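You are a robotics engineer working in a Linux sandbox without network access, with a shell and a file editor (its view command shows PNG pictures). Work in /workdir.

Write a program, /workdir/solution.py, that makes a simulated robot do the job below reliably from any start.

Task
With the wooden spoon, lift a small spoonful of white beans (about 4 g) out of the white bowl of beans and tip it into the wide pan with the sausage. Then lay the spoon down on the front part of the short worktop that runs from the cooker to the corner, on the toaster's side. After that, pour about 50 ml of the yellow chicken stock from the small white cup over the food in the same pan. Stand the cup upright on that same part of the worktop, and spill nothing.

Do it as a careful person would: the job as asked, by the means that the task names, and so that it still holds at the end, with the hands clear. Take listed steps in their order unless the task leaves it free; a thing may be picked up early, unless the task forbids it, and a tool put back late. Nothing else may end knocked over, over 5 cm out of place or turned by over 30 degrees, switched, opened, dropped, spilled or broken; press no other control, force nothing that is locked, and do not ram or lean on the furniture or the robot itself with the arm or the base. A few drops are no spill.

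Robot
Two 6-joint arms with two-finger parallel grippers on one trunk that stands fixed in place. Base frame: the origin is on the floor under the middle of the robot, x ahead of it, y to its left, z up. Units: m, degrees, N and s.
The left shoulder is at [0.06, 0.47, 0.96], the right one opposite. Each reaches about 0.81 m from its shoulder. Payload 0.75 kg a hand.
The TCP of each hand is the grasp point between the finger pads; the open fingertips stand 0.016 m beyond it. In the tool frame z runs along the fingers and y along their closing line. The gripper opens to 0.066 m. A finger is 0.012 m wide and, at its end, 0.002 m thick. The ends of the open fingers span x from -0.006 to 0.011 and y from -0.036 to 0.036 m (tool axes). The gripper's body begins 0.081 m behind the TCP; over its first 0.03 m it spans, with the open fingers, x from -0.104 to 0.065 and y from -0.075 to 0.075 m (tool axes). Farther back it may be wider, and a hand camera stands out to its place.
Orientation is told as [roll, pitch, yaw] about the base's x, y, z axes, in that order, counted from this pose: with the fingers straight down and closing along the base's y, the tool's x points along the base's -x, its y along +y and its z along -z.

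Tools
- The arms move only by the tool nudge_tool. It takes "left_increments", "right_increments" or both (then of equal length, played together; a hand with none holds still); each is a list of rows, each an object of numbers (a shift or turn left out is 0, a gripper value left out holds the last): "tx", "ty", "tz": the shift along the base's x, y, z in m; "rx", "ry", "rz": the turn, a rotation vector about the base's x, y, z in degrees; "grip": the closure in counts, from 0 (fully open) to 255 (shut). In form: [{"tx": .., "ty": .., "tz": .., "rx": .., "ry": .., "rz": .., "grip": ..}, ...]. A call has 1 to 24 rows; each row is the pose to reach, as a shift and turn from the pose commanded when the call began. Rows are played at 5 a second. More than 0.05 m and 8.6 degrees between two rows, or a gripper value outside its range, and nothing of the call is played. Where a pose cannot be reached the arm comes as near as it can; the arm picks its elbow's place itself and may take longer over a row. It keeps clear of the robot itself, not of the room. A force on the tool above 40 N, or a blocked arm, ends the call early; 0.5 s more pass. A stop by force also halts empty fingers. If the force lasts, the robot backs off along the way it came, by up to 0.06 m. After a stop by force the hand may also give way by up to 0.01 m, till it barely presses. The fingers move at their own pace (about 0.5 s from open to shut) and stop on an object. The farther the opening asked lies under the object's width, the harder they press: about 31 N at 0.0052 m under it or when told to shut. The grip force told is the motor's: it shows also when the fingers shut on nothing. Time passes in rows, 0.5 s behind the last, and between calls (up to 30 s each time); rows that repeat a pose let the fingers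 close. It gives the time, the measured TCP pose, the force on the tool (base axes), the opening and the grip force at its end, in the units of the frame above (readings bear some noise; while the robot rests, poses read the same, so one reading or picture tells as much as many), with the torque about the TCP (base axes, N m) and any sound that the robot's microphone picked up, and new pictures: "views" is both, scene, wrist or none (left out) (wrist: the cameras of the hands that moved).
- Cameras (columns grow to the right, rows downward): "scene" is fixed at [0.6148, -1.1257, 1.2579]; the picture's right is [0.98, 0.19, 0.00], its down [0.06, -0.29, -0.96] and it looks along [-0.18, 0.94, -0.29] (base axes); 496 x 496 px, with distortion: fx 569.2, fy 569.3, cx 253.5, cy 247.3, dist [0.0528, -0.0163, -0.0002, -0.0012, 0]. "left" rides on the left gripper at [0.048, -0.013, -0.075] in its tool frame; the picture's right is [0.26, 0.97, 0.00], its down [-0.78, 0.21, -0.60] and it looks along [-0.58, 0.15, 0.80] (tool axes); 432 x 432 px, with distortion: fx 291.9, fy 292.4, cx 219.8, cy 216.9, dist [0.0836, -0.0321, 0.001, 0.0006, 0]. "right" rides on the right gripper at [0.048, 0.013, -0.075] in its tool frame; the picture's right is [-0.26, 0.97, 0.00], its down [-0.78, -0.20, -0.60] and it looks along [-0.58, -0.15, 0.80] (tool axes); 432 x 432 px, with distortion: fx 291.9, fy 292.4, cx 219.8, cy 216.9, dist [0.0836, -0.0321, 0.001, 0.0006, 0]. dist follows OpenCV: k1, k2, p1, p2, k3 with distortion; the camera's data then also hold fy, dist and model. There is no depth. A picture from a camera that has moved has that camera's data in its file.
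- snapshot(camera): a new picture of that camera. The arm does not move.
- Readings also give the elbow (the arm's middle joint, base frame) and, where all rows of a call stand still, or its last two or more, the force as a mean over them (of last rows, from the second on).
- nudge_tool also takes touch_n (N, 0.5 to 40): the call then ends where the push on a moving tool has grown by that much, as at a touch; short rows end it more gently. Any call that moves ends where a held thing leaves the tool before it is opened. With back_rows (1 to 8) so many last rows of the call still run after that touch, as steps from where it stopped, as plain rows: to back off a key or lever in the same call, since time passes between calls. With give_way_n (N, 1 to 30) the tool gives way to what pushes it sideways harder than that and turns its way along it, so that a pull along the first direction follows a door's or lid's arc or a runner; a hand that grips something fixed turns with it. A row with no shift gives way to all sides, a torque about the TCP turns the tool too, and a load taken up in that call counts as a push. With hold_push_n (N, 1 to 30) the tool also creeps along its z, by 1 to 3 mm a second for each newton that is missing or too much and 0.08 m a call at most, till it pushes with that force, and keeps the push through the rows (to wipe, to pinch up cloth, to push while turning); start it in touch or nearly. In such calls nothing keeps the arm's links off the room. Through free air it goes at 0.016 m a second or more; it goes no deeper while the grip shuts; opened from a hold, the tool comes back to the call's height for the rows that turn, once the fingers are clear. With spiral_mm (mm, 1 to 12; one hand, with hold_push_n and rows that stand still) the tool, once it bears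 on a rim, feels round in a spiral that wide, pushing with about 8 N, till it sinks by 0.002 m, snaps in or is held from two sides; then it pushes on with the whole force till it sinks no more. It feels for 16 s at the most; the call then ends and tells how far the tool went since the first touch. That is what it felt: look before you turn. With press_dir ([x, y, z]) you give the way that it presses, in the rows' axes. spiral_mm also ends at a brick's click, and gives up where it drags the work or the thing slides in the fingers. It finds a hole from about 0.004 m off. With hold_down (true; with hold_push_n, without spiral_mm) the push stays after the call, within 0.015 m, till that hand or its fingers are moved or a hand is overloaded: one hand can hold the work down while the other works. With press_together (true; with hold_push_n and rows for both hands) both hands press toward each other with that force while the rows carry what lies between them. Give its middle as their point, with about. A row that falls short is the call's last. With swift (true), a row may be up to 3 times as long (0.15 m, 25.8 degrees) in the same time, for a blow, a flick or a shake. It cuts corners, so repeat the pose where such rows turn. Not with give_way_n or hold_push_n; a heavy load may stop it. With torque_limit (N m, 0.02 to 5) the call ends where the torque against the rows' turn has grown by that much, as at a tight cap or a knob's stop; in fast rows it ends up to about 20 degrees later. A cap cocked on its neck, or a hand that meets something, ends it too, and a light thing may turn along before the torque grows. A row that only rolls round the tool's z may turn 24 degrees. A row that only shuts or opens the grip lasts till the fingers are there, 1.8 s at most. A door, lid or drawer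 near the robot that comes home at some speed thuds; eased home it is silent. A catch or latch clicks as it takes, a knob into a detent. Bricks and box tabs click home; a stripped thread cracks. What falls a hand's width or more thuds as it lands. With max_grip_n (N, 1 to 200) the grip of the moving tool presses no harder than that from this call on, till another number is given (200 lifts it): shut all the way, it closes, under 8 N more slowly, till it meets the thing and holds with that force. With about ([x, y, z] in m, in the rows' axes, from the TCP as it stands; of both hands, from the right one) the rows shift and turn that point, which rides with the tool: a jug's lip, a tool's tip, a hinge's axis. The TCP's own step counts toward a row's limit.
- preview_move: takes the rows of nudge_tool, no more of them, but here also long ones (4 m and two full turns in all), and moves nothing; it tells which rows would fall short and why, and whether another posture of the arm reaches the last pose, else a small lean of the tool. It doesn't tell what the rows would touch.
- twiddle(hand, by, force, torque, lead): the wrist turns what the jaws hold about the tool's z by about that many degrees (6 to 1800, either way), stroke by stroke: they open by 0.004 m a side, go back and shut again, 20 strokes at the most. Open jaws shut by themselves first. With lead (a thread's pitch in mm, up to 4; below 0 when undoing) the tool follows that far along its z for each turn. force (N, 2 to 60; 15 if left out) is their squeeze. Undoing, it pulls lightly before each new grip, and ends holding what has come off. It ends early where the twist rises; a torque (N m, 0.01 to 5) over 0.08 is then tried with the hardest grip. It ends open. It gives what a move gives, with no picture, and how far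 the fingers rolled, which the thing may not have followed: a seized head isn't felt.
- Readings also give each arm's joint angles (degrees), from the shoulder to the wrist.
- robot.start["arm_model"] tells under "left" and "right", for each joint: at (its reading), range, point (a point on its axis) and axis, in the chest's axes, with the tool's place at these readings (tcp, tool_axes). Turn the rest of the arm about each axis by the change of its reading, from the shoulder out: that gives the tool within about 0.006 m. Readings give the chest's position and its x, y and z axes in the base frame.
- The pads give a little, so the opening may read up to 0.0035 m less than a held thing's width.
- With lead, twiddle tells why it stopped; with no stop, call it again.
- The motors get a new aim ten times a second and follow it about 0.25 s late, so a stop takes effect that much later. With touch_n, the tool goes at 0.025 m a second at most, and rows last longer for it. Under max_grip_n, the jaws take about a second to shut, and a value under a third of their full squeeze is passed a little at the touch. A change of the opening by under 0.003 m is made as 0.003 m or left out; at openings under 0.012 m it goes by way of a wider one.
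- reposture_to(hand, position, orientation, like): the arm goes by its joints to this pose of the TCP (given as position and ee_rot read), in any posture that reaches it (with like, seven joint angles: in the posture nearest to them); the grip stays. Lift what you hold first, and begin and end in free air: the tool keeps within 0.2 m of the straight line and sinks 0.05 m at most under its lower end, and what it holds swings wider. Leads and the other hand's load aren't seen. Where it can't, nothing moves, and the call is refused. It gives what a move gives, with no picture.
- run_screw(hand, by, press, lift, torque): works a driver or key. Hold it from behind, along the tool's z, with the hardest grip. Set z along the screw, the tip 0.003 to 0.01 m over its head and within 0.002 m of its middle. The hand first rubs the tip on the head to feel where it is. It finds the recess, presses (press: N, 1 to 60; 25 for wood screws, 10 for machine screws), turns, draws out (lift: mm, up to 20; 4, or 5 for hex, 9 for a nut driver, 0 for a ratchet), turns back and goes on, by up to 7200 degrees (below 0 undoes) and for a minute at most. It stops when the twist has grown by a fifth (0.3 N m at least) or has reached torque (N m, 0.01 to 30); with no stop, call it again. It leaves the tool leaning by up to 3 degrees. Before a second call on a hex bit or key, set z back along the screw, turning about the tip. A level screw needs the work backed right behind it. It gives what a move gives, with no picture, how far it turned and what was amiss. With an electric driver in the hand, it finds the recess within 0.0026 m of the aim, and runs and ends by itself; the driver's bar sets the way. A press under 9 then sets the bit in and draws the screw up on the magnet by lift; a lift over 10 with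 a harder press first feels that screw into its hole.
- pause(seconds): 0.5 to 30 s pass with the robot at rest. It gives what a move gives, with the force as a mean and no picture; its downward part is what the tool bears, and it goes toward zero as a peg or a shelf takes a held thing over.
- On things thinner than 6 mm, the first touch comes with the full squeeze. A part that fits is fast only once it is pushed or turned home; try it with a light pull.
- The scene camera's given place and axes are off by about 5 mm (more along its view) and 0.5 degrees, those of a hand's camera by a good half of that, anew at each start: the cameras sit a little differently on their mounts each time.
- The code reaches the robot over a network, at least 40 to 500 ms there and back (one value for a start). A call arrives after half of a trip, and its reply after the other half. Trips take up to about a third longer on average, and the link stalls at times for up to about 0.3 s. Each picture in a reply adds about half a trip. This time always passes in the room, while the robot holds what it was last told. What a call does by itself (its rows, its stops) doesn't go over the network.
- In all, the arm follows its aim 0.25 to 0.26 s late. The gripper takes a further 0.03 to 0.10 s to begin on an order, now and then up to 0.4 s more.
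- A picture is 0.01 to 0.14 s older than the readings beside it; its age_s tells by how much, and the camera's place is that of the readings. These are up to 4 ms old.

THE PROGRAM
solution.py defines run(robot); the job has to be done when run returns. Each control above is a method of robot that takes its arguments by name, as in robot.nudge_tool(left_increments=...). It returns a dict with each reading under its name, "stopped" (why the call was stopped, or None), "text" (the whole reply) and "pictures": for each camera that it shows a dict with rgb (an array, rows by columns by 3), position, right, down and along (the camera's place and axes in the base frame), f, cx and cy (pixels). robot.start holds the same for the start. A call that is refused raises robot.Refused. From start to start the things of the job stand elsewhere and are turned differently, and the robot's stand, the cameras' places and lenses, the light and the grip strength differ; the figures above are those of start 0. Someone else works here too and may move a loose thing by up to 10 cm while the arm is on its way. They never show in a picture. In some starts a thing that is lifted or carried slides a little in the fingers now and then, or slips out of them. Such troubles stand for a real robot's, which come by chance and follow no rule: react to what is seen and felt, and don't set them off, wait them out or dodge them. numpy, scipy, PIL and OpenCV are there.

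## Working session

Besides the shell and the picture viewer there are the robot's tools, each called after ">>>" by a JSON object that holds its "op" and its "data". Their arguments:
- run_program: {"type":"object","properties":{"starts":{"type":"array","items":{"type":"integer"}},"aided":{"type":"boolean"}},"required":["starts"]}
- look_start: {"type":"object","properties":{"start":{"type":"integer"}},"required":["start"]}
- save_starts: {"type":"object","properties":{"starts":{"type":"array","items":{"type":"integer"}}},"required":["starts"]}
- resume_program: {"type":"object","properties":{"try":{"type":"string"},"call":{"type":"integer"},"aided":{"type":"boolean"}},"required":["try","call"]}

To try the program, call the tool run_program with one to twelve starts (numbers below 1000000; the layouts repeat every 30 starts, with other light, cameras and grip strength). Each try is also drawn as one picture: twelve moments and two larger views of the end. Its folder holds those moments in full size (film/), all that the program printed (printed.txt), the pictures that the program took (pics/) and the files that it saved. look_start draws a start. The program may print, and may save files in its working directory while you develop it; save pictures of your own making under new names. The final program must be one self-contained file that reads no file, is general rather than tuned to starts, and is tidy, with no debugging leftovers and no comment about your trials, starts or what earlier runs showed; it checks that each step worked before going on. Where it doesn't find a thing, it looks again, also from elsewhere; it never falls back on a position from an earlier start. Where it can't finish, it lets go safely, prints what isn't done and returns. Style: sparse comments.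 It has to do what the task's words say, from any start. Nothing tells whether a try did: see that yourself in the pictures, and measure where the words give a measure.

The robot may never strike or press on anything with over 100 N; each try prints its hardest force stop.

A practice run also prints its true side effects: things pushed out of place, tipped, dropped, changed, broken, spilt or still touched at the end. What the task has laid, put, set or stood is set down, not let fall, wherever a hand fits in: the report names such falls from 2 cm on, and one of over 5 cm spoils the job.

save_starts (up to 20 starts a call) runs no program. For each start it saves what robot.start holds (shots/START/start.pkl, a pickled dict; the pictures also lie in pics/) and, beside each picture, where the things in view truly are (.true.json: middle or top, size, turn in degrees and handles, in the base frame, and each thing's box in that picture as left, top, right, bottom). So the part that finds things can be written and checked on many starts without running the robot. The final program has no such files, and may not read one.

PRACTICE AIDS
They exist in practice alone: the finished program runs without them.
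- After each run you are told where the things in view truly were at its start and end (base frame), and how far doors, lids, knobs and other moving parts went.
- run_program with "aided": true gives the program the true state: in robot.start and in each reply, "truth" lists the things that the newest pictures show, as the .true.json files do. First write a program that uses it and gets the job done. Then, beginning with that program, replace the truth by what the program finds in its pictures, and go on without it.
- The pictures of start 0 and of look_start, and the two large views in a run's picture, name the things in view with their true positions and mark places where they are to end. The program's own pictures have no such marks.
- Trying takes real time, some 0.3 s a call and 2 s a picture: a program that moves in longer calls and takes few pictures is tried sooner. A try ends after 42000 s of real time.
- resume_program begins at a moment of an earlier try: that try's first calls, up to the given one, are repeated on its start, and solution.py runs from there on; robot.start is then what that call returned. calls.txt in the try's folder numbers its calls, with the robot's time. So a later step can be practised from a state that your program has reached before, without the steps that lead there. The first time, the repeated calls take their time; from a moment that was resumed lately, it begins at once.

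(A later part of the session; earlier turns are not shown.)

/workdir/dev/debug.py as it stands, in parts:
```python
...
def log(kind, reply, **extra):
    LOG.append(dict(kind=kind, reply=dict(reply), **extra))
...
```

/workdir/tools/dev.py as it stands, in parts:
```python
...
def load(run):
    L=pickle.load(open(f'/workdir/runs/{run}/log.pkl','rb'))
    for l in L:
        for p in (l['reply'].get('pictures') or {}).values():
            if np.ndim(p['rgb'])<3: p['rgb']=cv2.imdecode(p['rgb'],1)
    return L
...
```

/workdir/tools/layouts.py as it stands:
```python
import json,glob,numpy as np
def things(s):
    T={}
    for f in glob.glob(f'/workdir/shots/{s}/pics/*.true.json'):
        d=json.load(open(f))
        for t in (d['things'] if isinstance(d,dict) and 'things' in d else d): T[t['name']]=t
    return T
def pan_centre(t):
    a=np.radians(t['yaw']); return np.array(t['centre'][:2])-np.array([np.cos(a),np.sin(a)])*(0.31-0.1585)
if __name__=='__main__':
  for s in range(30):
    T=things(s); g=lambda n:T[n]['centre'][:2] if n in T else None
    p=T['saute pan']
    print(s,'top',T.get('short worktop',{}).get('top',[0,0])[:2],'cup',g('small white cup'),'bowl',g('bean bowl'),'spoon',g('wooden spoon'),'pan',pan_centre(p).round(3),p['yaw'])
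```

```bash
cd /workdir && cat src/40_job.py src/50_beans.py
```

```text
# ---------------------------------------------------------------- the job

SURVEY = [(np.array(p), aim(*angles)) for p, angles in (
    ((0.33, -0.36, 1.15), (0, -6)), ((0.33, -0.27, 1.10), (-40, 0)), ((0.36, -0.2, 1.10), (-70, 10)),
    ((0.38, -0.33, 1.12), (-30, -15)), ((0.28, -0.42, 1.07), (15, 10)), ((0.33, -0.55, 1.10), (65, 0, 10)),
    ((0.33, -0.2, 1.15), (45, -5)))]
PAN_VIEWS = [(np.array(p), aim(*angles)) for p, angles in (
    ((0.33, -0.08, 1.16), (45, 18)), ((0.40, -0.12, 1.18), (60, 20)), ((0.27, -0.02, 1.18), (20, 20)))]
FINDERS = {'spoon': find_spoon, 'bowl': find_bowl, 'cup': find_cup, 'pan': find_food}


def radial(p, side='right'):
    return bearing(p - SHOULDER[side])


def middle(found):
    return found[0] - found[1] * 0.06 if isinstance(found, tuple) else found


class Cook:
    """The two arms and what is known of the room."""

    def __init__(self, robot):
        self.robot, self.arm, self.helper = robot, Arm(robot, 'right'), Arm(robot, 'left')
        self.room = self.tint = self.post = self.pan_picture = None

    def survey(self):
        arm = self.arm
        pictures = [Picture(arm.reply, arm.model)]
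        self.tint = pictures[0].tint()
        for shift in (0, 0.04):
            for p, R in SURVEY:
                arm.swing((p + X * shift, R))
                pictures.append(arm.look())
                tag('survey')  #D
            model, linked = calibrate_joints(pictures, self.tint, calibrate_fingers(pictures, arm.model))
            edges = find_edges(pictures, self.tint)
            note('model', linked, model.x, edges)  #D
            if linked >= 6 and edges:
                break
        else:
            raise Trouble('the worktop was not recognised')
        arm.model, self.room = model, Room(*edges)
        for name in ('spoon', 'bowl', 'cup'):
            sightings = (FINDERS[name](picture, self.tint) for picture in pictures)
            setattr(self.room, name, next((found for found in sightings if found is not None), None))
        self.find_pan()

    def find_pan(self):
        """Locate the pan, and picture it with the left hand to notice later if it was moved."""
        self.locate('pan')
        self.post = self.helper.gaze(self.room.pan, radial(self.room.pan, 'left') - 10, 0.38, 20, 0.25)
        self.helper.swing(self.post)
        self.pan_picture = self.helper.look()

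    def pan_moved(self):
        self.helper.swing(self.post)
        picture = self.helper.look()
        tag('post')  #D
        shift = food_shift(self.pan_picture, picture, self.room.pan)
        if shift.any():
            self.room.pan, self.pan_picture = self.room.pan + shift, picture
        return shift.any()

    def views(self, name):
        """Poses from which to look for the thing, the likeliest first."""
        known = getattr(self.room, name)
        if name == 'pan':
            yield from PAN_VIEWS
        elif known is not None:
            heading = bearing(known[1]) if name == 'spoon' else radial(known)
            for aside, distance in ((0, 0.2), (-35, 0.23), (35, 0.23)):
                try:
                    yield self.arm.gaze(at_height(middle(known), 0.96), heading + aside, distance, -3)
                except Trouble:
                    pass
        yield from SURVEY

    def locate(self, name):
        """Look for the thing; tells the picture that showed it."""
        for pose in self.views(name):
            self.arm.swing(pose, grip=OPEN)
            picture = self.arm.look()
            found = FINDERS[name](picture, self.tint)
            tag(name); note(name, found)  #D
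            if found is not None:
                setattr(self.room, name, found)
                return picture
        raise Trouble(f'the {name} is not to be seen')

    def watch(self, name):
        """Look at the thing till two looks agree; tells the last picture."""
        last = None
        for _ in range(6):
            picture = self.locate(name)
            place = middle(getattr(self.room, name))
            if last is not None and apart(place, last) < 0.004:
                return picture
            last = place
        raise Trouble(f'the {name} does not stay in one place')


class Chore:
    """Work with a thing in the right hand; points(pose) wraps hand and thing."""

    def __init__(self, cook):
        self.cook, self.arm, self.helper, self.room = cook, cook.arm, cook.helper, cook.room

    def clear(self, pose, margin, skip=()):
        return self.room.sunk(self.points(pose), margin, skip) <= 0

    def fits(self, poses, margin, skip=()):
        return self.arm.model.reaches(*poses) and all(self.clear(pose, margin, skip) for pose in poses)

    def carry(self, pose, pace=1.0):
        """Carry the thing to the pose, no nearer to anything than at the two ends."""
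        margin = next((m for m in (0.01, 0.005, 0) if all(self.clear(end, m + 0.001) for end in (self.arm.goal, pose))), -0.01)
        self.arm.carry(pose, lambda passed: self.clear(passed, margin), pace)


class Beans(Chore):
    """Spooning from the bowl."""

    WANTED = 4  # a bean weighs a gram
    LEVER, LEAN = 0.11, 20
    CARRY, RIM = 1.04, TOP + BOWL_HEIGHT
    TIP = head_rim(0.0)
    SHAPE = np.vstack([head_rim(np.radians(np.arange(0, 360, 30))), [0, 0, -0.008],
                       box(np.linspace(HEAD_LENGTH / 2 - SPOON_LENGTH, -0.04, 18), (-0.005, 0.005), -0.005)])

    def __init__(self, cook):
        super().__init__(cook)
        self.seat = self.level = None
        self.load, self.tipped = 0, False

    def holding(self, point, heading, pitch=0, roll=0, part=np.zeros(3), seat=None):
        """The hand's pose that puts this part of the spoon at the point."""
        at, axes = seat_pose(self.seat if seat is None else seat)
        R = turn(Z, heading) @ turn(Y, pitch) @ turn(X, roll)
        return point - R @ part - R @ axes.T @ at, R @ axes.T

    def points(self, pose):
        return placed(pose, np.vstack([hand_shape(0.012), placed(seat_pose(self.seat), self.SHAPE)]))

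    def gauge(self):
        """Find the bowl and how high the beans lie in it."""
        arm, room = self.arm, self.room
        for aside in (55, -40, 30):
            first = self.cook.watch('bowl')
            arm.swing(arm.gaze(room.bowl + Z * 0.05, radial(room.bowl) + aside, 0.2, -3))
            self.level = bean_level([first, arm.look()], room.bowl)
            if self.level is not None:
                return
        raise Trouble('the beans are not to be seen')

    def plan_pinch(self):
        """The seat and the opening with which the fingers have room round the lying handle."""
        head, way = self.room.spoon
        skip = ['spoon', 'bowl'] if head[2] > self.RIM else ['spoon']
        seats = [np.array([lever, 0, 0.01, 0, 0, roll]) for lever in np.arange(0.07, 0.175, 0.01) for roll in range(-30, 31, 10)]
        seats.sort(key=lambda seat: abs(seat[0] - self.LEVER) + abs(seat[5]) / 450)
        for margin, tried in ((0.012, 5), (0.006, 25), (0.002, None)):
            for seat, opening in product(seats[:tried], (0.04, 0.024)):
                grip = self.holding(head - Z * 0.006, bearing(way), seat=seat)
                if (self.room.sunk(placed(grip, hand_shape(opening)), margin, skip) <= 0
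                        and self.arm.model.reaches(grip, raised(grip, 0.11), spare=0)):
                    note('pinch', margin, seat, opening)  #D
                    return seat, opening
        raise Trouble('there is no room for the fingers at the spoon')

    def close_in(self):
        """Bring the open fingers round the handle, looking on the way; tells whether the spoon stayed put."""
        arm, room = self.arm, self.room
        self.seat, opening = self.plan_pinch()
        for height in (0.11, 0.07, 0.025):
            head, way = room.spoon
            if height < 0.07 and opening < 0.04:
                arm.set_grip(counts_for(opening))
            pose = self.holding(head + Z * (height - 0.006), bearing(way))
            arm.swing(pose, grip=counts_for(0.04)) if height > 0.1 else arm.go(pose)
            arm.settle(0.003, 1)
            found = find_spoon(arm.look(), self.cook.tint)
            tag('spoon'); note('spoon', height, found and found[0] - head)  #D
            room.spoon = found or room.spoon
            if np.linalg.norm(room.spoon[0] - head) > 0.01 or (found is None and height > 0.1):
                return False
        grip = self.holding(room.spoon[0] - Z * 0.006, bearing(room.spoon[1]))
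        arm.go(raised(grip, 0.008), step=0.012)
        arm.settle(0.0015, 2)
        arm.go(grip, step=0.004, free=False)
        return True

    def take(self):
        """Pinch the lying handle and lift the spoon."""
        arm, room = self.arm, self.room
        for _ in range(5):
            self.cook.watch('spoon')
            if self.close_in():
                opening = arm.width
                if 0.006 < arm.set_grip(SHUT) < 0.014:
                    (p, R), across, room.spoon = raised(arm.goal, 0.01), np.cross(Z, room.spoon[1]), None
                    arm.holds, self.load = self, 0
                    free = ((p + across * d, R) for d in (0, 0.01, -0.01, 0.02, -0.02))
                    p, R = next((pose for pose in free if self.fits([pose], 0.008)), (p, R))
                    arm.go((p, R), (at_height(p, self.CARRY + 0.015), R), step=0.015)
                    self.check_seat(True)
                    return
                arm.set_grip(counts_for(opening))
            arm.rise()
        raise Trouble('the spoon could not be gripped')

    def check_seat(self, anew=False, picture=None):
        """Look how the spoon sits in the fingers; tells whether it has slid."""
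        seat, seen = fit_seat(picture or self.arm.look(), self.cook.tint, self.seat)
        tag('seat', seat=self.seat, bowl=self.room.bowl, pan=self.room.pan, at=traceback.extract_stack()[-2].name); note('seat', anew, seat, seen, self.arm.width); true_tip(self, Picture(LOG[-1]['reply'], self.arm.model), seat)  #D
        slid = seen > 0.52 and (anew or (np.abs(seat - self.seat)[[0, 2, 3]] > [0.012, 0.003, 2.5]).any())
        if slid:
            self.seat = np.r_[seat[0], 0, seat[2:4], 0, self.seat[5]]
        return slid

    def sits_well(self):
        lever, _, depth, lean, _, roll = self.seat
        return (self.arm.width > 0.0053 and depth < 0.005 and roll == 0
                and abs(lever - self.LEVER) < 0.022 and abs(lean - self.LEAN) < 8)

    def sight_bowl(self):
        """Look past the spoon's handle whether the bowl is still in its place, else find it from higher up."""
        arm, room = self.arm, self.room
        for distance in (0.19, 0.26, 0.28, 0.3, 0.26, 0.3):
            ways = product((0, -10, -20, -30)[:1 if self.load else 4], (0, 0.03, 0.06), (70, 55, 40, 85, 20, 0))
            views = ((room.bowl + Z * BOWL_HEIGHT - X * back, self.holding(Z, heading, pitch)[1]) for pitch, back, heading in ways)
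            poses = ((target - R @ arm.sight(distance, 0.15), R) for target, R in views)
            self.carry(next((pose for pose in poses if self.fits([pose], 0.012)), arm.goal))
            picture = arm.look()
            found, seen = fit_china(picture, room.bowl, BOWL_SHAPE, 0.012)
            tag('bowl', bowl=room.bowl); note('bowl', distance, found - room.bowl, seen)  #D
            found = found if seen > 0.25 else find_bowl(picture, self.cook.tint, 0.3)
            if found is not None:
                moved, room.bowl = apart(found, room.bowl), found
                if moved < 0.005:
                    self.check_seat(picture=picture)
                    return
        raise Trouble('the bowl is not to be seen')

    def plan_rest(self, seat):
        """Where the spoon can lie across the bowl's rim: the middle of its head, and its heading."""
        bowl = self.room.bowl
        for margin in (0.02, 0.012, 0.006, 0.002):
            for heading, aside in product(sorted(range(-130, 141, 5), key=lambda h: abs(h - 65)), (0.005, 0.015, 0.03)):
                head = at_height(bowl + level(heading) * 0.12 + level(heading + 90) * aside * np.sign(heading), self.RIM + 0.007)
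                poses = [self.holding(head + Z * h, heading, seat=s) for h in (0, 0.035) for s in (self.seat, seat)]
                if self.fits(poses[:1], margin, ['bowl']) and self.arm.model.reaches(*poses):
                    note('rest', margin, heading, aside)  #D
                    return head, heading
        raise Trouble('there is no room to rest the spoon on the bowl')

    def reseat(self):
        """Rest the spoon across the bowl and take its handle deep between the fingers."""
        arm = self.arm
        seat = np.array([self.LEVER, 0, 0.001, self.LEAN, 0, 0])
        head, heading = self.plan_rest(seat)
        self.carry(self.holding(head + Z * 0.035, heading))
        self.check_seat()
        arm.go(self.holding(head + Z * 0.008, heading), step=0.015)
        arm.settle(0.0015, 2)
        arm.go(self.holding(head, heading), step=0.004, free=False)
        arm.set_grip(200)
        if abs(self.seat[0] - self.LEVER) > 0.015 or self.seat[5]:
            arm.set_grip(175)
        self.seat = seat
        arm.go(self.holding(head - Z * 0.002, heading), step=0.006, degrees=4)
        arm.settle(0.0015, 2)
        arm.set_grip(SHUT)
        arm.go(self.holding(head + Z * 0.035, heading), step=0.012)
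        self.check_seat(True)

    def dig(self, heading, keys):
        """Poses for the spoon's tip at so far past the bowl's middle, so high and so steep."""
        return [self.holding(at_height(self.room.bowl + level(heading) * u, z), heading, pitch, part=self.TIP)
                for u, z, pitch in keys]

    def stroke(self, size):
        """The tip slides in along the spoon's own line, since a push from the side turns it in the fingers."""
        top, low = self.level, max(self.level - 0.013 - 0.002 * size, TOP + 0.014)
        under, end = top - low - 0.021, min(0.034 + 0.004 * size, 0.038)
        return ((-0.027, top + 0.014, 46), (under, (top + 2 * low) / 3 + 0.003, 42), ((under + end) / 2, low, 36),
                (end, low + 0.003, 31), (end + 0.002, top, 21), (end, top + 0.025, 10), (end, self.RIM + 0.02, 3))

    def rocking(self, heading):
        spot = at_height(self.room.bowl - level(heading) * 0.005, self.RIM + 0.022)
        return [self.holding(spot, heading, 5, roll) for roll in (10, -10, 0)]

    def over_bowl(self, heading):
        return self.holding(at_height(self.room.bowl, self.CARRY - 0.01), heading)

    def hover(self):
        """Bring the level spoon over the bowl, in a heading that leaves room for the work there; tells that heading."""
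        for margin, heading in product((0.02, 0.008, 0.001), sorted(range(-120, 131, 5), key=lambda h: abs(h - 60))):
            if self.fits([*self.dig(heading, self.stroke(6)), *self.rocking(heading), self.over_bowl(heading)], margin, ['bowl']):
                self.carry(self.over_bowl(heading))
                return heading
        raise Trouble('there is no room to spoon from the bowl')

    def scoop(self, heading, size):
        arm, keys = self.arm, self.stroke(size)
        arm.go(*self.dig(heading, keys[:1]), step=0.015, degrees=5)
        if self.check_seat():
            arm.go(*self.dig(heading, keys[:1]))
        arm.settle(0.0015, 2)
        self.load = self.WANTED
        arm.go(*self.dig(heading, keys[1:]), step=0.005, degrees=2.5, free=False)
        self.check_seat()

    def shed(self, heading, pitch):
        """Rock and dip the spoon over the bowl, so that loose beans fall back."""
        rocking = [pose for pose in self.rocking(heading) if self.arm.model.reaches(pose, spare=-2)]
        self.arm.go(*rocking, *self.dig(heading, [(0.02, self.RIM + 0.01, pitch / 2)]), step=0.012, degrees=5)
        self.arm.go(*self.dig(heading, [(0.01, self.RIM - 0.004, pitch)] * 3), step=0.01, degrees=3)
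        self.arm.go(*self.dig(heading, [(0.03, self.RIM + 0.02, 0)]), self.over_bowl(heading), step=0.012, degrees=5)

    def empty(self):
        """Turn the spoon over in the bowl, so that all beans on it run back."""
        if not self.load:
            return
        heading = self.hover()
        for margin, (pitch, roll), side in product((0.012, 0.004), ((50, 55), (35, 65), (60, 35), (62, 0), (50, 0)), (1, -1)):
            poses = [self.holding(at_height(self.room.bowl, self.CARRY - 0.01 - 0.03 * s) - level(heading) * 0.012 * s,
                                  heading, pitch * s, side * roll * s) for s in np.linspace(0, 1, 7)]
            if self.fits(poses, margin, ['bowl']):
                note('EMPTY', margin, pitch, side * roll)  #D
                self.arm.go(*poses, poses[-1], degrees=5)
                self.arm.go(*poses[::-1], degrees=8)
                self.load = 0
                return
        raise Trouble('there is no room to empty the spoon')

    def station(self):
        """The place over the pan, as near its middle as the level spoon gets, where the beans are counted."""
        out = radial(self.room.pan)
        for back in np.arange(0.02, 0.2, 0.01):
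            spot = at_height(self.room.pan - level(out) * back, self.CARRY)
            if self.arm.model.reaches(self.holding(spot, out), spare=3):
                return spot
        raise Trouble('the pan is out of reach')

    def plan_tip(self, station):
        """Poses that turn the spoon over, low above the food."""
        pan, plans = self.room.pan, []
        out, shares = radial(pan), np.linspace(0.125, 1, 8)
        for aside, pitch, side in product((0, 20, 40), (0, 15, 30), (1, -1)):
            for back in np.arange(0, 0.111, 0.01):
                way = at_height(pan - level(out) * back, 0.97) - station
                poses = [self.holding(station + way * s, out - side * aside * s, pitch * s, side * 70 * s) for s in shares]
                poses = [raised(pose, max(0, self.room.sunk(self.points(pose), 0.018))) for pose in poses]
                heads = np.array([placed(pose, seat_pose(self.seat)[0]) for pose in poses[3:]])
                if self.arm.model.reaches(*poses) and apart(heads, pan).max() < 0.125:
                    plans.append((heads[:, 2].mean() + 0.5 * apart(heads, pan).mean() + 0.0002 * aside, poses))
                    plans[-1] += ((aside, pitch, side, back, heads[:, 2].mean()),)  #D
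                    break
        if not plans:
            raise Trouble('the pan is out of reach')
        note('TIP', np.round(min(plans, key=lambda plan: plan[0])[2], 2).tolist())  #D
        return min(plans, key=lambda plan: plan[0])[1]

    def overlook(self, spot):
        """The left hand's pose for a view down on the spoon's head."""
        for lean in range(45, 75, 5):
            R = aim(radial(spot, 'left'), lean) @ turn(Z, 140)
            pose = at_height(spot, self.CARRY) - R @ self.helper.sight(0.25, 0.6), R
            if self.helper.model.reaches(pose):
                return pose
        raise Trouble('no view of the spoon is in reach')

    def to_station(self):
        spot = self.station()
        self.carry(self.holding(spot, radial(spot)))

    def count(self):
        """Hold the spoon over the pan and count its beans with the left hand's camera."""
        for aside in (0, 0.03, -0.03):
            self.helper.swing(self.overlook(self.station() + X * aside))
            self.to_station()
            at, axes = seat_pose(self.seat)
            dish = find_dish(self.helper.look(), placed(self.arm.pose, at), self.arm.pose[1] @ axes)
            tag('count', D=0.001, S=0, head=placed(self.arm.pose, at), R=self.arm.pose[1] @ axes, pan=self.room.pan)  #D
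            if dish is not None:
                self.load = round(count_beans(dish))
                return
        raise Trouble('the beans on the spoon are not to be seen')

    def fill(self):
        """Spoon till the load is right: shedding beans where it is a little too large, else anew."""
        size, pitch = 0, 30
        for attempt in range(30):
            self.sight_bowl()
            if not self.sits_well():
                self.empty()
                self.reseat()
            trim = 0 < self.load - self.WANTED <= 3 and pitch < 38
            if self.load > 1 and not trim:
                self.empty()
            heading, pitch = self.hover(), pitch + 4 if trim else 30
            if not trim:
                self.scoop(heading, size)
            self.shed(heading, pitch)
            self.count()
            note('COUNT', not trim, round(size * 10), pitch, self.load)  #D
            slack = 0 if attempt < 2 and self.sits_well() else 1 if attempt < 24 else 2
            if abs(self.load - self.WANTED) <= slack:
                return
            if not trim:
                size = np.clip(size + np.clip((self.WANTED - self.load) / 3, -1, 1), -3, 6)
        raise Trouble('no spoonful of the right size could be had')

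    def tip(self):
        """Turn the spoon over in the pan, and again if beans are seen to stay on it."""
        full = self.load
        for _ in range(2):
            while self.cook.pan_moved():
                self.to_station()
            start, poses = self.arm.goal, self.plan_tip(self.station())
            self.tipped = True
            self.arm.go(*poses, *poses[-1:] * 3, step=0.015, degrees=5)
            self.load = 0
            self.arm.go(*poses[::-1], start, degrees=8)
            self.count()
            if not self.load:
                return
        self.tipped = self.load < full
        if self.load > 1:
            raise Trouble('beans stay on the spoon')

    def serve(self):
        """Bring a spoonful of beans from the bowl into the pan."""
        if self.tipped:
            return
        if self.arm.holds is None:
            self.gauge()
            self.take()
        self.fill()
        self.tip()

    def put_away(self):
        """Lay the spoon down, and look that it lies on the worktop's front part."""
        for _ in range(3):
            if self.arm.holds:
                self.set_down()
            self.cook.locate('spoon')
            head, way = self.room.spoon
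            note('LAID', head, way)  #D
            if head[2] < self.RIM and self.room.on_front(head + way * (HEAD_LENGTH - SPOON_LENGTH) / 2):
                return
            self.take()
        raise Trouble('the spoon does not lie in its place')

    def set_down(self):
        """Lay the spoon on a free spot of the worktop's front part."""
        arm, room = self.arm, self.room
        self.empty()
        self.check_seat()
        spots = Grid(room.front + 0.045, room.front + 0.23, room.side - 0.32, room.side - 0.19, 0.015).points(TOP + 0.008)
        spots = sorted(spots.reshape(-1, 3), key=lambda s: apart(s, np.array([room.front + 0.06, room.side - 0.28, 0])))
        for margin, heading, spot in product((0.025, 0.012, 0.005), (90, 80, 100), spots):
            head = spot + level(heading) * (SPOON_LENGTH - HEAD_LENGTH) / 2
            pose = self.holding(head, heading)
            if (self.fits([pose, raised(pose, self.CARRY - TOP)], margin) and self.points(pose)[:, 0].min() > room.front - 0.03
                    and room.sunk(placed(pose, hand_shape(0.024)), margin / 2) <= 0):
                break
        else:
            raise Trouble('there is no room for the spoon on the worktop')
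        self.carry(self.holding(at_height(head, self.CARRY), heading))
        arm.go(self.holding(head + Z * 0.04, heading), step=0.02)
        self.check_seat()
        pose = self.holding(head, heading)
        pose = raised(pose, TOP - placed(pose, hand_shape(0.01))[:, 2].min())
        arm.go(raised(pose, 0.008), step=0.012)
        arm.settle(0.0015, 2)
        arm.go(pose, step=0.004, free=False)
        for counts in (225, 210, 195, counts_for(0.024)):
            arm.follow([pose], grip=counts, free=False)
        arm.holds, room.spoon = None, (at_height(head, TOP + HEAD_HEIGHT), level(heading))
        arm.go(raised(pose, 0.12), step=0.02)
```

```bash
cd /workdir && cat src/60_stock.py src/70_run.py; cat dev/debug.py
```

```text
class Stock(Chore):
    """Pouring from the cup."""

    WANTED, SLACK, LAG = 50, 8, 2.5  # ml; the lag has not yet run out when the cup comes up again
    CARRY = 1.012
    # The grip is low, so that a cup that slides down still has wall between the fingers.
    HOLDS = [np.array([0, 0, (lean - 55) * 0.0003, lean, 0]) for lean in (55, 48, 40, 30)]
    SHAPE = np.vstack([ring(Z * h, CUP_RADIUS, 16) for h in (0.002, 0.036, CUP_HEIGHT)])

    def __init__(self, cook):
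        super().__init__(cook)
        self.hold = self.seen_hold = self.full = self.depth = None

    def hand_for(self, foot, R, hold=None):
        """The hand's pose that puts the cup at the foot with these axes."""
        at, axes = hold_pose(self.hold if hold is None else hold)
        return foot - R @ axes.T @ at, R @ axes.T

    def points(self, pose):
        return placed(pose, np.vstack([hand_shape(0.045), placed(hold_pose(self.hold), self.SHAPE)]))

    def approach(self, foot, heading, hold):
        """Poses from the hover down to the grip."""
        grip = self.hand_for(foot, turn(Z, heading), hold)
        hover = backed(grip, 0.08)[0], aim(heading, hold[3] - 20)
        return [hover, *between(hover, backed(grip, 0.035), 0.03, 10), grip]

    def stance(self, feet, holds):
        """The place, heading and hold that leave the hand the most room, or None."""
        hand, model = hand_shape(0.066), self.arm.model
        for margin, leans in ((0.02, 1), (0.012, 2), (0.008, 4), (0.004, 4), (0.001, 4)):
            for hold, foot, aside in product(holds[:leans], feet, sorted(range(-120, 121, 8), key=lambda a: abs(a + 28))):
                poses = self.approach(foot, radial(foot) + aside, hold)
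                lifted = raised(poses[-1], self.CARRY - TOP)
                if (all(self.room.sunk(placed(pose, hand), margin, ['cup']) <= 0 for pose in poses[::-1])
                        and model.reaches(*poses, lifted, raised(poses[0], 0.03), spare=4)):
                    note('stance', margin, foot, aside, hold)  #D
                    return foot, radial(foot) + aside, hold
        raise Trouble('there is no room for the hand at the cup')

    def gauge(self, heading):
        """Look steeply into the standing cup for how far the stock stands under its rim."""
        arm, room = self.arm, self.room
        for aside in (0, 25, -25, 50, 0):
            arm.swing(arm.gaze(room.cup + Z * 0.06, heading + aside, 0.18, -6, 0.33), grip=OPEN)
            picture = arm.look()
            foot, seen = fit_china(picture, room.cup, CUP_SHAPE, 0.015)
            self.depth = headroom(picture, self.cook.tint, foot) if seen > 0.3 else None
            tag('gauge', cup=room.cup); note('GAUGE', foot, seen, self.depth)  #D
            if self.depth is not None:
                room.cup = foot
                return
            if seen < 0.5:
                self.cook.watch('cup')
            heading = radial(room.cup)
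        raise Trouble('the stock in the cup is not to be seen')

    def take(self):
        arm, room = self.arm, self.room
        for _ in range(5):
            foot, heading, hold = self.stance([room.cup], self.HOLDS)
            hover, *inward, grip = self.approach(foot, heading, hold)
            arm.swing(raised(hover, 0.03), grip=OPEN)
            arm.go(hover)
            arm.settle(0.003, 2)
            found, seen = fit_china(arm.look(), foot, CUP_SHAPE, 0.015)
            tag('hover', cup=foot); note('hover', found, seen)  #D
            if seen > 0.4 and apart(found, foot) < 0.01:
                *inward, grip = self.approach(found, heading, hold)[1:]
                arm.go(*inward, step=0.02)
                arm.go(grip, step=0.012)
                arm.settle(0.002)
                self.seen_hold, seen = fit_hold(arm.look(), hold, True)
                tag('straddle'); note('straddle', self.seen_hold, seen); rel(arm, 'open', 'small white cup')  #D
                if seen > 0.35 and 0.036 < arm.set_grip(SHUT) < 0.05:
                    self.hold, self.seen_hold = self.seen_hold, np.full(5, np.inf)
                    self.check_hold()
                    self.hold = np.r_[self.hold[:3], np.degrees(np.arccos(-arm.pose[1][2, 2])), 0]
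                    arm.holds, room.cup = self, None
                    return
                arm.set_grip(OPEN)
                arm.go(*inward[::-1], hover, step=0.02)
            arm.go(raised(hover, 0.03))
            self.cook.watch('cup')
        raise Trouble('the cup could not be gripped')

    def check_hold(self):
        """Look how the cup sits in the fingers; tells whether it has slid."""
        hold, seen = fit_hold(self.arm.look(), self.hold)
        tag('held'); note('hold', hold, seen); rel(self.arm, 'held', 'small white cup')  #D
        if self.arm.width < 0.02:
            raise Lost('the cup left the fingers')
        slid = seen > 0.4 and (np.abs(hold - self.seen_hold) > [0.002, 1, 0.002, 3.5, 90]).any()
        if slid:
            self.hold, self.seen_hold = np.r_[hold[:4], 0], hold
        return slid

    def tilted(self, plan, tilt):
        """The hand's pose with the cup tilted so far and its lip as low over the food as is safe."""
        spot, heading, way = plan
        tip = turn(np.cross(Z, way), tilt)
        foot, R = at_height(spot, 0.985) - tip @ (way * CUP_RADIUS + Z * CUP_HEIGHT), tip @ turn(Z, heading)
        pose = self.hand_for(foot, R)
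        return raised(pose, max(0, self.room.sunk(self.points(pose), 0.011)) + V['extra'])

    def plan_pour(self, final):
        """The spot, the hand's heading and the way to tip that keep the lip low and near the pan's middle."""
        pan, plans = self.room.pan, []
        out = radial(pan)
        for (heading, way), aside in product(((-10, -85), (-20, -80), (-30, -80), (-40, -85), (-50, -85)), (-0.02, 0, 0.02, 0.04)):
            for back in np.arange(0, 0.116, 0.005):
                plan = pan - level(out) * back + level(out + 90) * aside, out + heading, level(out + way)
                poses = []
                for tilt in (final, 50, 35, 20, 0):
                    poses.append(self.tilted(plan, tilt))
                    if not self.arm.model.reaches(poses[-1], spare=1):
                        break
                else:
                    if not self.arm.model.reaches(self.above(plan), spare=0):
                        continue
                    plans.append((np.mean([p[2] for p, _ in poses[:3]]) + 0.3 * apart(plan[0], pan), plan))
                    break
        if not plans:
            raise Trouble('the pan is out of reach')
        return min(plans, key=lambda plan: plan[0])[1]

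    def upright(self, foot=None, heading=None):
        """The hand's pose with the cup upright at carrying height, by default where it is now."""
        foot = placed(self.arm.goal, hold_pose(self.hold)[0]) if foot is None else foot
        heading = bearing(self.arm.goal[1][:, 1]) - 90 if heading is None else heading
        return self.hand_for(at_height(foot, self.CARRY), turn(Z, heading))

    def above(self, plan):
        spot, heading, way = plan
        return self.upright(spot - way * CUP_RADIUS - level(radial(spot)) * 0.01, heading)

    def pour(self):
        """Carry the cup to the pan and tilt it as far as leaves the wanted amount less in it."""
        arm = self.arm
        wanted = min(self.full + (self.WANTED + self.LAG) / millilitres(1), DEPTH - 0.001)
        final = brentq(lambda tilt: headroom_after(tilt) - wanted, 10, 89.9)
        onset = brentq(lambda tilt: headroom_after(tilt) - self.depth, 1, 89.9) - 6
        arm.go(self.upright(), step=0.015)
        self.check_hold()
        plan = None
        while plan is None or self.cook.pan_moved():
            plan = self.plan_pour(final)
            self.carry(self.above(plan))
        note('PLAN', 'final', final, 'off', apart(plan[0], self.room.pan), 'heading', plan[1] - radial(self.room.pan), [round(placed(self.tilted(plan, t), hold_pose(self.hold)[0] + hold_pose(self.hold)[1] @ (turn(Z, -plan[1]) @ plan[2] * CUP_RADIUS + Z * CUP_HEIGHT))[2], 3) for t in (35, 50, final)])  #D
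        if not V['watch']: self.helper.go_home()
        self.check_hold()
        arm.go(*(self.tilted(plan, tilt) for tilt in np.linspace(0, onset, 8)), step=0.012, degrees=5)
        if self.check_hold():
            arm.go(self.tilted(plan, onset), step=0.012, degrees=5)
        arm.settle(0.004, 1)
        arm.go(*(self.tilted(plan, tilt) for tilt in np.r_[np.arange(onset, final, V['rate']), final, final]))
        self.check_hold()
        self.helper.look(); tag('pour')  #D
        arm.go(*[self.tilted(plan, final)] * 2)
        rel(arm, 'final', 'small white cup')  #D
        top = self.above(plan)
        back = [(self.tilted(plan, final * (1 - s)), s) for s in np.linspace(0.1, 1, 10)]
        arm.go(*((p + (top[0] - back[-1][0][0]) * s, R) for (p, R), s in back), degrees=8)
        self.helper.look(); tag('pour')  #D

    def plan_stand(self):
        """A free spot of the worktop's front part, and the hand's heading there."""
        room = self.room
        spots = Grid(room.front + 0.07, room.front + 0.24, room.side - 0.46, room.side - 0.07, 0.02).points(TOP).reshape(-1, 3)
        spots = [s for s in spots[np.argsort(apart(spots, np.array([room.front + 0.18, room.side - 0.11, 0])))]
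                 if room.sunk(ring(s, CUP_RADIUS, 16), 0.045) <= 0]
        return self.stance(spots[:40], [self.hold])[:2]

    def set_down(self):
        """Stand the cup on the worktop's front part; tells the hand's heading."""
        arm = self.arm
        self.check_hold()
        if not self.clear(arm.goal, 0.005) or arm.goal[0][2] < self.CARRY:
            arm.go(self.upright(), step=0.015)
        foot, heading = self.plan_stand()
        self.carry(self.upright(foot, heading), 1.4)
        for height in (0.012, 0.006, 0.006):
            if self.check_hold() or height > 0.01:
                arm.go(self.hand_for(foot + Z * height, turn(Z, heading)), step=0.02)
        self.helper.look(); tag('pour')  #D
        hover, *inward, grip = self.approach(foot, heading, self.hold)
        arm.go(raised(grip, -0.002), step=0.004, free=False)
        rel(arm, 'down', 'small white cup')  #D
        arm.set_grip(OPEN)
        rel(arm, 'free', 'small white cup')  #D
        arm.holds, self.room.cup = None, foot
        arm.go(*inward[::-1], hover, raised(hover, 0.03), step=0.025)
        self.helper.look(); tag('pour')  #D
        return heading

    def serve(self):
        """Pour till the level in the cup, gauged while it stands, has dropped by the wanted amount."""
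        self.cook.find_pan()
        self.cook.watch('cup')
        self.gauge(radial(self.room.cup))
        self.full = self.full or self.depth
        for _ in range(4):
            note('RESULT', millilitres(self.depth - self.full))  #D
            if millilitres(self.depth - self.full) > self.WANTED - self.SLACK:
                self.helper.look(); tag('pour')  #D
                return
            self.take()
            if self.hold[3] > 45:
                self.pour()
            self.gauge(self.set_down())
        raise Trouble('too little stock came out of the cup')

    def put_away(self):
        """See to it that the cup stands on the worktop's front part."""
        for _ in range(3):
            if self.arm.holds is None and self.room.cup is None:
                self.cook.watch('cup')
            if self.room.on_front(self.room.cup):
                return
            self.take()
            self.gauge(self.set_down())
        raise Trouble('the cup does not stand in its place')


def persist(arm, step):
    """Do the step, and begin it again where the thing has slipped out of the fingers."""
    for _ in range(4):
        try:
            return step()
        except Lost:
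            note('LOST', traceback.format_exc()[-700:])  #D
            arm.holds = None
            arm.set_grip(OPEN if arm.width > 0.02 else counts_for(0.024))
            arm.rise()
    raise Trouble('it keeps slipping out of the fingers')


def run(robot):
    cook = Cook(robot)
    note('V', V)  #D
    steps = ['tip the beans into the pan', 'lay the spoon down', 'pour the stock', 'stand the cup on the worktop']
    try:
        cook.survey()
        beans, broth = Beans(cook), Stock(cook)
        for step in (beans.serve, beans.put_away, broth.serve, broth.put_away):
            persist(cook.arm, step)
            steps.pop(0)
    except (Trouble, robot.Refused) as trouble:
        note(traceback.format_exc())  #D
        print(f'Not done: {", ".join(steps)} ({trouble}).')
    try:
        if cook.arm.holds:
            cook.arm.holds.set_down()
        cook.arm.rise()
        cook.arm.go_home()
        cook.helper.go_home()
    except (Trouble, robot.Refused) as trouble:
        print(f'Not done: bring the hands clear ({trouble}).')
import pickle, traceback
LOG, NOTES = [], open('notes.txt', 'w')
np.set_printoptions(suppress=True, linewidth=200, precision=4)
def log(kind, reply, **extra):
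    LOG.append(dict(kind=kind, reply=dict(reply), **extra))
def note(*a):
    n = sum(l['kind'] in ('move', 'look', 'pause') for l in LOG)
    print(f'[{n}]', *a, file=NOTES, flush=True)
def truth(arm, name):
    for l in LOG[::-1]:
        for t in l['reply'].get('truth', []):
            if t['name'] == name: return t
def debugged(f):
    def run(robot):
        log('start', robot.start)
        try: f(robot)
        except Exception: note(traceback.format_exc()); print('CRASH', traceback.format_exc()[-120:])
        finally:
            for l in LOG:
                if l['reply'].get('pictures'):
                    l['reply']['pictures'] = {k: {**p, 'rgb': cv2.imencode('.jpg', np.asarray(p['rgb'], np.uint8), [cv2.IMWRITE_JPEG_QUALITY, 97, cv2.IMWRITE_JPEG_SAMPLING_FACTOR, cv2.IMWRITE_JPEG_SAMPLING_FACTOR_444])[1]} for k, p in l['reply']['pictures'].items()}
            pickle.dump(LOG, open('log.pkl', 'wb'))
    return run
def tag(name, **extra):
    LOG[-1].update(tag=name, **extra)
```

```bash
cd /workdir && ls runs | tail -20; ls runs/026*/ | head -30; nproc; free -g; cat tools/dry.py tools/dry_stubs.py
```

```text
020_start22
021_start22
022_start4
023_start0
023_start10
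023_start3
023_start7
024_start19
025_start34
026_start0
026_start10
026_start14
026_start2
026_start22
026_start3
026_start7
027_start14
027_start22
027_start34
027_start9
runs/026_start0/:
calls.txt
film
film.png
log.pkl
notes.txt
pics
printed.txt
solution.py

runs/026_start10/:
calls.txt
film
film.png
log.pkl
notes.txt
pics
printed.txt
solution.py

runs/026_start14/:
calls.txt
film
film.png
log.pkl
notes.txt
pics
printed.txt
solution.py

2
               total        used        free      shared  buff/cache   available
Mem:               3           0           3           0           0           3
Swap:              0           0           0
"""dry.py [-m] LAYOUTS : run solution.py against a kinematic mock, perception stubbed by the truth"""
import sys, os, io, re, traceback, pickle, multiprocessing as mp
sys.path.insert(0,'/workdir/tools')
from layouts import things
import numpy as np
def one(arg):
    s, seed = arg
    os.makedirs(f'/tmp/dry/{s}_{seed}',exist_ok=True); os.chdir(f'/tmp/dry/{s}_{seed}')
    G={'__name__':'sol'}; exec(compile(open('/workdir/solution.py').read().replace('run = debugged(run)',''),'solution.py','exec'),G)
    import cv2; cv2.setNumThreads(1)
    g=type('g',(),{k:staticmethod(v) if callable(v) and not isinstance(v,type) else v for k,v in G.items() if not k.startswith('__')})
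    T=things(s); rng=np.random.default_rng(seed*100+s); TOP=g.TOP
    start=pickle.load(open(f'/workdir/shots/{s}/start.pkl','rb'))
    sp=T['wooden spoon']; c=np.array(sp['centre']); way=g.unit((c-sp['handles'][0])*[1,1,0])
    p=T['saute pan']; c2=np.array(p['centre']); d=g.unit((np.array(p['handles'][0])-c2)*[1,1,0])
    ph=T.get('phone'); front=(T['short worktop']['top'][0]-0.17) if 'short worktop' in T else (0.35 if s in(16,19) else 0.30); side=(T['short worktop']['top'][1]+0.255) if 'short worktop' in T else -0.135
    W=dict(spoon=(g.at_height(c+way*0.1255,TOP+0.011),way),bowl=g.at_height(T['bean bowl']['centre'],TOP),cup=g.at_height(T['small white cup']['centre'],TOP),pan=g.at_height(c2-d*0.111,0.944))
    def room(skip=None):
        r=g.Room(front,side)
        for k,v in W.items(): setattr(r,k,None if k==skip else v)
        return r
    if seed:
        k=['spoon','bowl','cup','pan'][seed%4]
        for _ in range(500):
            sh=g.level(rng.uniform(0,360))*rng.uniform(0.04,0.1)
            if k=='spoon': new=(W[k][0]+sh,way); pts=new[0]+np.vstack([np.outer(np.linspace(-.29,.03,20),way),g.ring(np.zeros(3),0.026,8)])
            else: new=W[k]+sh; pts=g.ring(new,{'bowl':.073,'cup':.025,'pan':.157}[k],24)
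            if k=='pan':
                if new[1]-0.157>side and new[0]-0.157>front-0.03: W[k]=new; break
            elif room(k).sunk(pts,0.008)<=0 and pts[:,0].min()>front and pts[:,1].max()<side: W[k]=new; break
    off=np.r_[rng.normal(0,[.5,.6,2.5,1,2.5]),0,0,rng.normal(0,[.003,.002,.003,.004])]
    class Robot:
        class Refused(Exception): pass
        def __init__(s): s.start=start; s.r={k:v for k,v in start.items()}; s.worst=(-1,None); s.rows=0; s.calls=0; s.held=None
        def nudge_tool(s,**k):
            side='right' if 'right_increments' in k else 'left'; rows=k[side+'_increments']; assert 1<=len(rows)<=24
            p0,R0=g.read_pose(s.r,side); last=np.zeros(6); s.r=dict(s.r); s.calls+=1
            for r in rows:
                v=np.array([r[n] for n in('tx','ty','tz','rx','ry','rz')]); s.rows+=1
                assert np.linalg.norm((v-last)[:3])<=0.05 and np.linalg.norm(g.rotvec(g.spin(v[3:])@g.spin(last[3:]).T))<=8.6,'row too long'; last=v
                if 'grip' in r:
                    w=0.066*(1-r['grip']/255); tp=M[side].true(p0,R0)[0]
                    if r['grip']>230 and side=='right':
                        s.held=s.held or ('cup' if g.apart(tp,W['cup'])<0.03 else 'spoon'); w=0.043 if s.held=='cup' else 0.006 if tp[2]>0.95 else 0.009
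                    elif side=='right' and s.held and (w>0.03 or s.held=='cup'):
                        if s.held=='cup': W['cup']=g.at_height(g.placed(M[side].true(p0,R0),g.GRIP_POINT),TOP); S['poured']=True
                        else: R=M[side].true(p0,R0)[1]; wy=g.unit(-R[:,0]*[1,1,0]); W['spoon']=(g.at_height(tp+wy*0.11,TOP+0.011),wy)
                        s.held=None
                    s.r[side+'_width']=w
                pose=M[side].true(p0+v[:3],g.spin(v[3:])@R0)
                sk=room(s.held).sunk(g.placed(pose,g.hand_shape(s.r[side+'_width'])),0.0,['spoon'] if pose[0][2]<0.945 else ['bowl'] if g.apart(pose[0],W['bowl'])<0.045 else [])
                if sk>s.worst[0]: s.worst=(round(float(sk),3),[f.name for f in traceback.extract_stack() if f.filename=='solution.py'][1:-1])
            s.r[side+'_position']=(p0+v[:3]).tolist(); s.r[side+'_ee_rot']=g.Rotation.from_matrix(g.spin(v[3:])@R0@g.DOWN.T).as_euler('xyz',degrees=True).tolist()
            s.r.update(stopped=None,text='',truth=[]); return s.r
        def snapshot(s,camera):
            s.calls+=1; p,R=g.read_pose(s.r,camera); p0,R0=g.read_pose(start,camera); l=dict(start['pictures'][camera]); D=R@R0.T
            l['position']=p+D@(np.array(l['position'])-p0)
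            for k in('right','down','along'): l[k]=D@l[k]
            return {'pictures':{camera:l}}
        def pause(s,seconds): return s.r
    M={'right':g.Model('right',off),'left':g.Model('left')}; S={}; R=Robot()
    def visible(P,pt): u=P.project(pt); return (u>15).all() and (u<417).all()
    for k in W: G['FINDERS'][k]=lambda P,t,k=k: W[k] if visible(P,g.middle(W[k])) else None
    G.update(calibrate_joints=lambda *a:(M['right'],8),calibrate_fingers=lambda p,m:m,find_edges=lambda *a:(front,side),
        headroom=lambda *a:0.049 if S.get('poured') else 0.015, fit_china=lambda P,gs,shape,*a:(W['cup' if shape is G['CUP_SHAPE'] else 'bowl'],0.8),
        fit_hold=lambda P,h,*a:(np.array(h,float),0.7),fit_seat=lambda P,t,h,*a:(np.array(h,float),0.7),bean_level=lambda *a:0.955,find_food=lambda *a:W['pan'],log=lambda *a,**k:None,tag=lambda *a,**k:None,print=lambda *a,**k:print(*a,**k) if k else out.append(' '.join(map(str,a))))
    if os.path.exists('/workdir/tools/dry_stubs.py'): exec(open('/workdir/tools/dry_stubs.py').read(),{**globals(),**locals()})
    out=[]; G['FRICTION'][:]=0
    try: G['run'](R); res='ok'
    except Exception as e: res=repr(e)+' '+str([(f.name,f.lineno) for f in traceback.extract_tb(e.__traceback__)][2:])
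    notes=open('notes.txt').read() if os.path.exists('notes.txt') else ''
    return s,seed,res,R.worst,R.rows,R.calls,notes,out
if __name__=='__main__':
    seeds=eval(sys.argv[2]) if len(sys.argv)>2 else [0]; pat=sys.argv[3] if len(sys.argv)>3 else None
    with mp.Pool() as pool: Rs=pool.map(one,[(s,k) for k in seeds for s in eval(sys.argv[1])],1)
    bad=0; groups={}
    for s,seed,res,worst,rows,calls,notes,out in Rs:
        extra=[re.sub(r'np.float64\(([^)]*)\)',r'\1',l) for l in notes.split('\n') if pat and re.search(pat,l)]
        extra=[re.sub(r'(\.\d{3})\d+',r'\1',l[l.index(']')+2:]) for l in extra]
        fail=res!='ok' or worst[0]>0 or any('not done' in o.lower() for o in out); bad+=fail
        if fail or extra: groups.setdefault(' '.join(map(str,[res[:250],worst if worst[0]>0 else '',[o[:200] for o in out if 'not done' in o.lower()] or '',*extra])),[]).append(f'{s}' + (f'.{seed}' if seed else ''))
    for k,v in list(groups.items())[:32]: print(','.join(v),k)
    print(len(Rs),'runs',bad,'bad; rows',np.mean([r[4] for r in Rs]).round(),'calls',np.mean([r[5] for r in Rs]).round())
seq=[2,7,4,0,0,0]+[5,3]*40
G.update(true_tip=lambda *a:None, truth=lambda *a:{'centre':0}, rel=lambda *a,**k:None, find_spoon=lambda *a:W['spoon'], find_bowl=lambda *a:W['bowl'], find_dish=lambda *a:1, count_beans=lambda d,seq=seq:seq.pop(0))
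G.update(food_shift=lambda *a:np.zeros(3))
```

```bash
cd /workdir && python3 - <<'E'
import pickle,numpy as np
L=pickle.load(open('runs/026_start14/log.pkl','rb'))
last=None
for l in L[-48:]:
    r=l['reply']; print(l['kind'],l.get('side'),l.get('tag',''),r.get('clock'),np.round(r['right_position'],3),r['right_width'])
E
tail -32 runs/026_start14/calls.txt | cut -c1-100
```

```text
move right  441.1 [ 0.492 -0.353  1.075] 0.066
look right gauge 441.1 [ 0.492 -0.353  1.075] 0.066
move right  444.0 [ 0.455 -0.337  1.032] 0.066
move right  444.9 [ 0.453 -0.336  1.004] 0.066
move right  445.7 [ 0.455 -0.34   0.999] 0.066
look right hover 445.7 [ 0.455 -0.34   0.999] 0.066
move right  447.9 [ 0.498 -0.365  0.975] 0.066
move right  449.2 [ 0.525 -0.374  0.955] 0.066
move right  450.1 [ 0.526 -0.374  0.955] 0.066
move right  451.1 [ 0.526 -0.373  0.955] 0.066
move right  452.0 [ 0.526 -0.371  0.955] 0.066
move right  452.9 [ 0.526 -0.371  0.955] 0.066
look right straddle 452.9 [ 0.526 -0.371  0.955] 0.066
move right  454.8 [ 0.524 -0.372  0.954] 0.0416
look right held 454.8 [ 0.524 -0.372  0.954] 0.0416
move right  457.9 [ 0.518 -0.373  1.045] 0.0416
look right held 457.9 [ 0.518 -0.373  1.045] 0.0416
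move right  464.4 [0.502 0.046 1.042] 0.0406
move right  465.3 [0.502 0.048 1.042] 0.0406
look left post 435.4 [ 0.324 -0.09   1.155] 0.066
look right held 465.3 [0.502 0.048 1.042] 0.0406
move right  469.4 [0.502 0.066 1.009] 0.0406
look right held 469.4 [0.502 0.066 1.009] 0.0406
move right  471.3 [0.5   0.068 1.009] 0.0406
move right  475.6 [0.489 0.076 1.011] 0.0405
look right held 475.6 [0.489 0.076 1.011] 0.0405
look left pour 435.4 [ 0.324 -0.09   1.155] 0.066
move right  477.9 [0.489 0.076 1.011] 0.0405
move right  480.6 [0.511 0.051 1.029] 0.0404
look left pour 435.4 [ 0.324 -0.09   1.155] 0.066
look right held 480.6 [0.511 0.051 1.029] 0.0404
move right  485.6 [ 0.503 -0.32   1.062] 0.0404
look right held 485.6 [ 0.503 -0.32   1.062] 0.0404
move right  488.3 [ 0.507 -0.32   0.976] 0.0404
look right held 488.3 [ 0.507 -0.32   0.976] 0.0404
move right  490.1 [ 0.505 -0.322  0.966] 0.0404
look right held 490.1 [ 0.505 -0.322  0.966] 0.0404
look left pour 435.4 [ 0.324 -0.09   1.155] 0.066
move right  492.6 [ 0.504 -0.321  0.958] 0.0404
move right  494.9 [ 0.504 -0.321  0.958] 0.066
move right  497.1 [ 0.433 -0.305  1.033] 0.066
look left pour 435.4 [ 0.324 -0.09   1.155] 0.066
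move right  499.5 [ 0.472 -0.307  1.071] 0.066
look right gauge 499.5 [ 0.472 -0.307  1.071] 0.066
look left pour 435.4 [ 0.324 -0.09   1.155] 0.066
move right  501.0 [ 0.472 -0.307  1.07 ] 0.066
move right  503.1 [ 0.271 -0.319  1.198] 0.066
move left  505.8 [ 0.27  -0.319  1.198] 0.066
229 458.0 s snapshot
230 464.4 s nudge_tool
231 465.3 s nudge_tool
232 465.4 s snapshot
233 465.8 s snapshot
234 469.4 s nudge_tool
235 469.6 s snapshot
236 471.3 s nudge_tool
237 475.6 s nudge_tool
238 475.7 s snapshot
239 476.7 s snapshot
240 477.9 s nudge_tool
241 480.6 s nudge_tool
242 480.7 s snapshot
243 481.0 s snapshot
244 485.6 s nudge_tool
245 485.9 s snapshot
246 488.3 s nudge_tool
247 488.4 s snapshot
248 490.1 s nudge_tool
249 490.2 s snapshot
250 491.2 s snapshot
251 492.6 s nudge_tool
252 494.9 s nudge_tool
253 497.1 s nudge_tool
254 497.3 s snapshot
255 499.5 s nudge_tool
256 499.7 s snapshot
257 500.1 s snapshot
258 501.0 s nudge_tool
259 503.1 s nudge_tool
260 505.8 s nudge_tool
```

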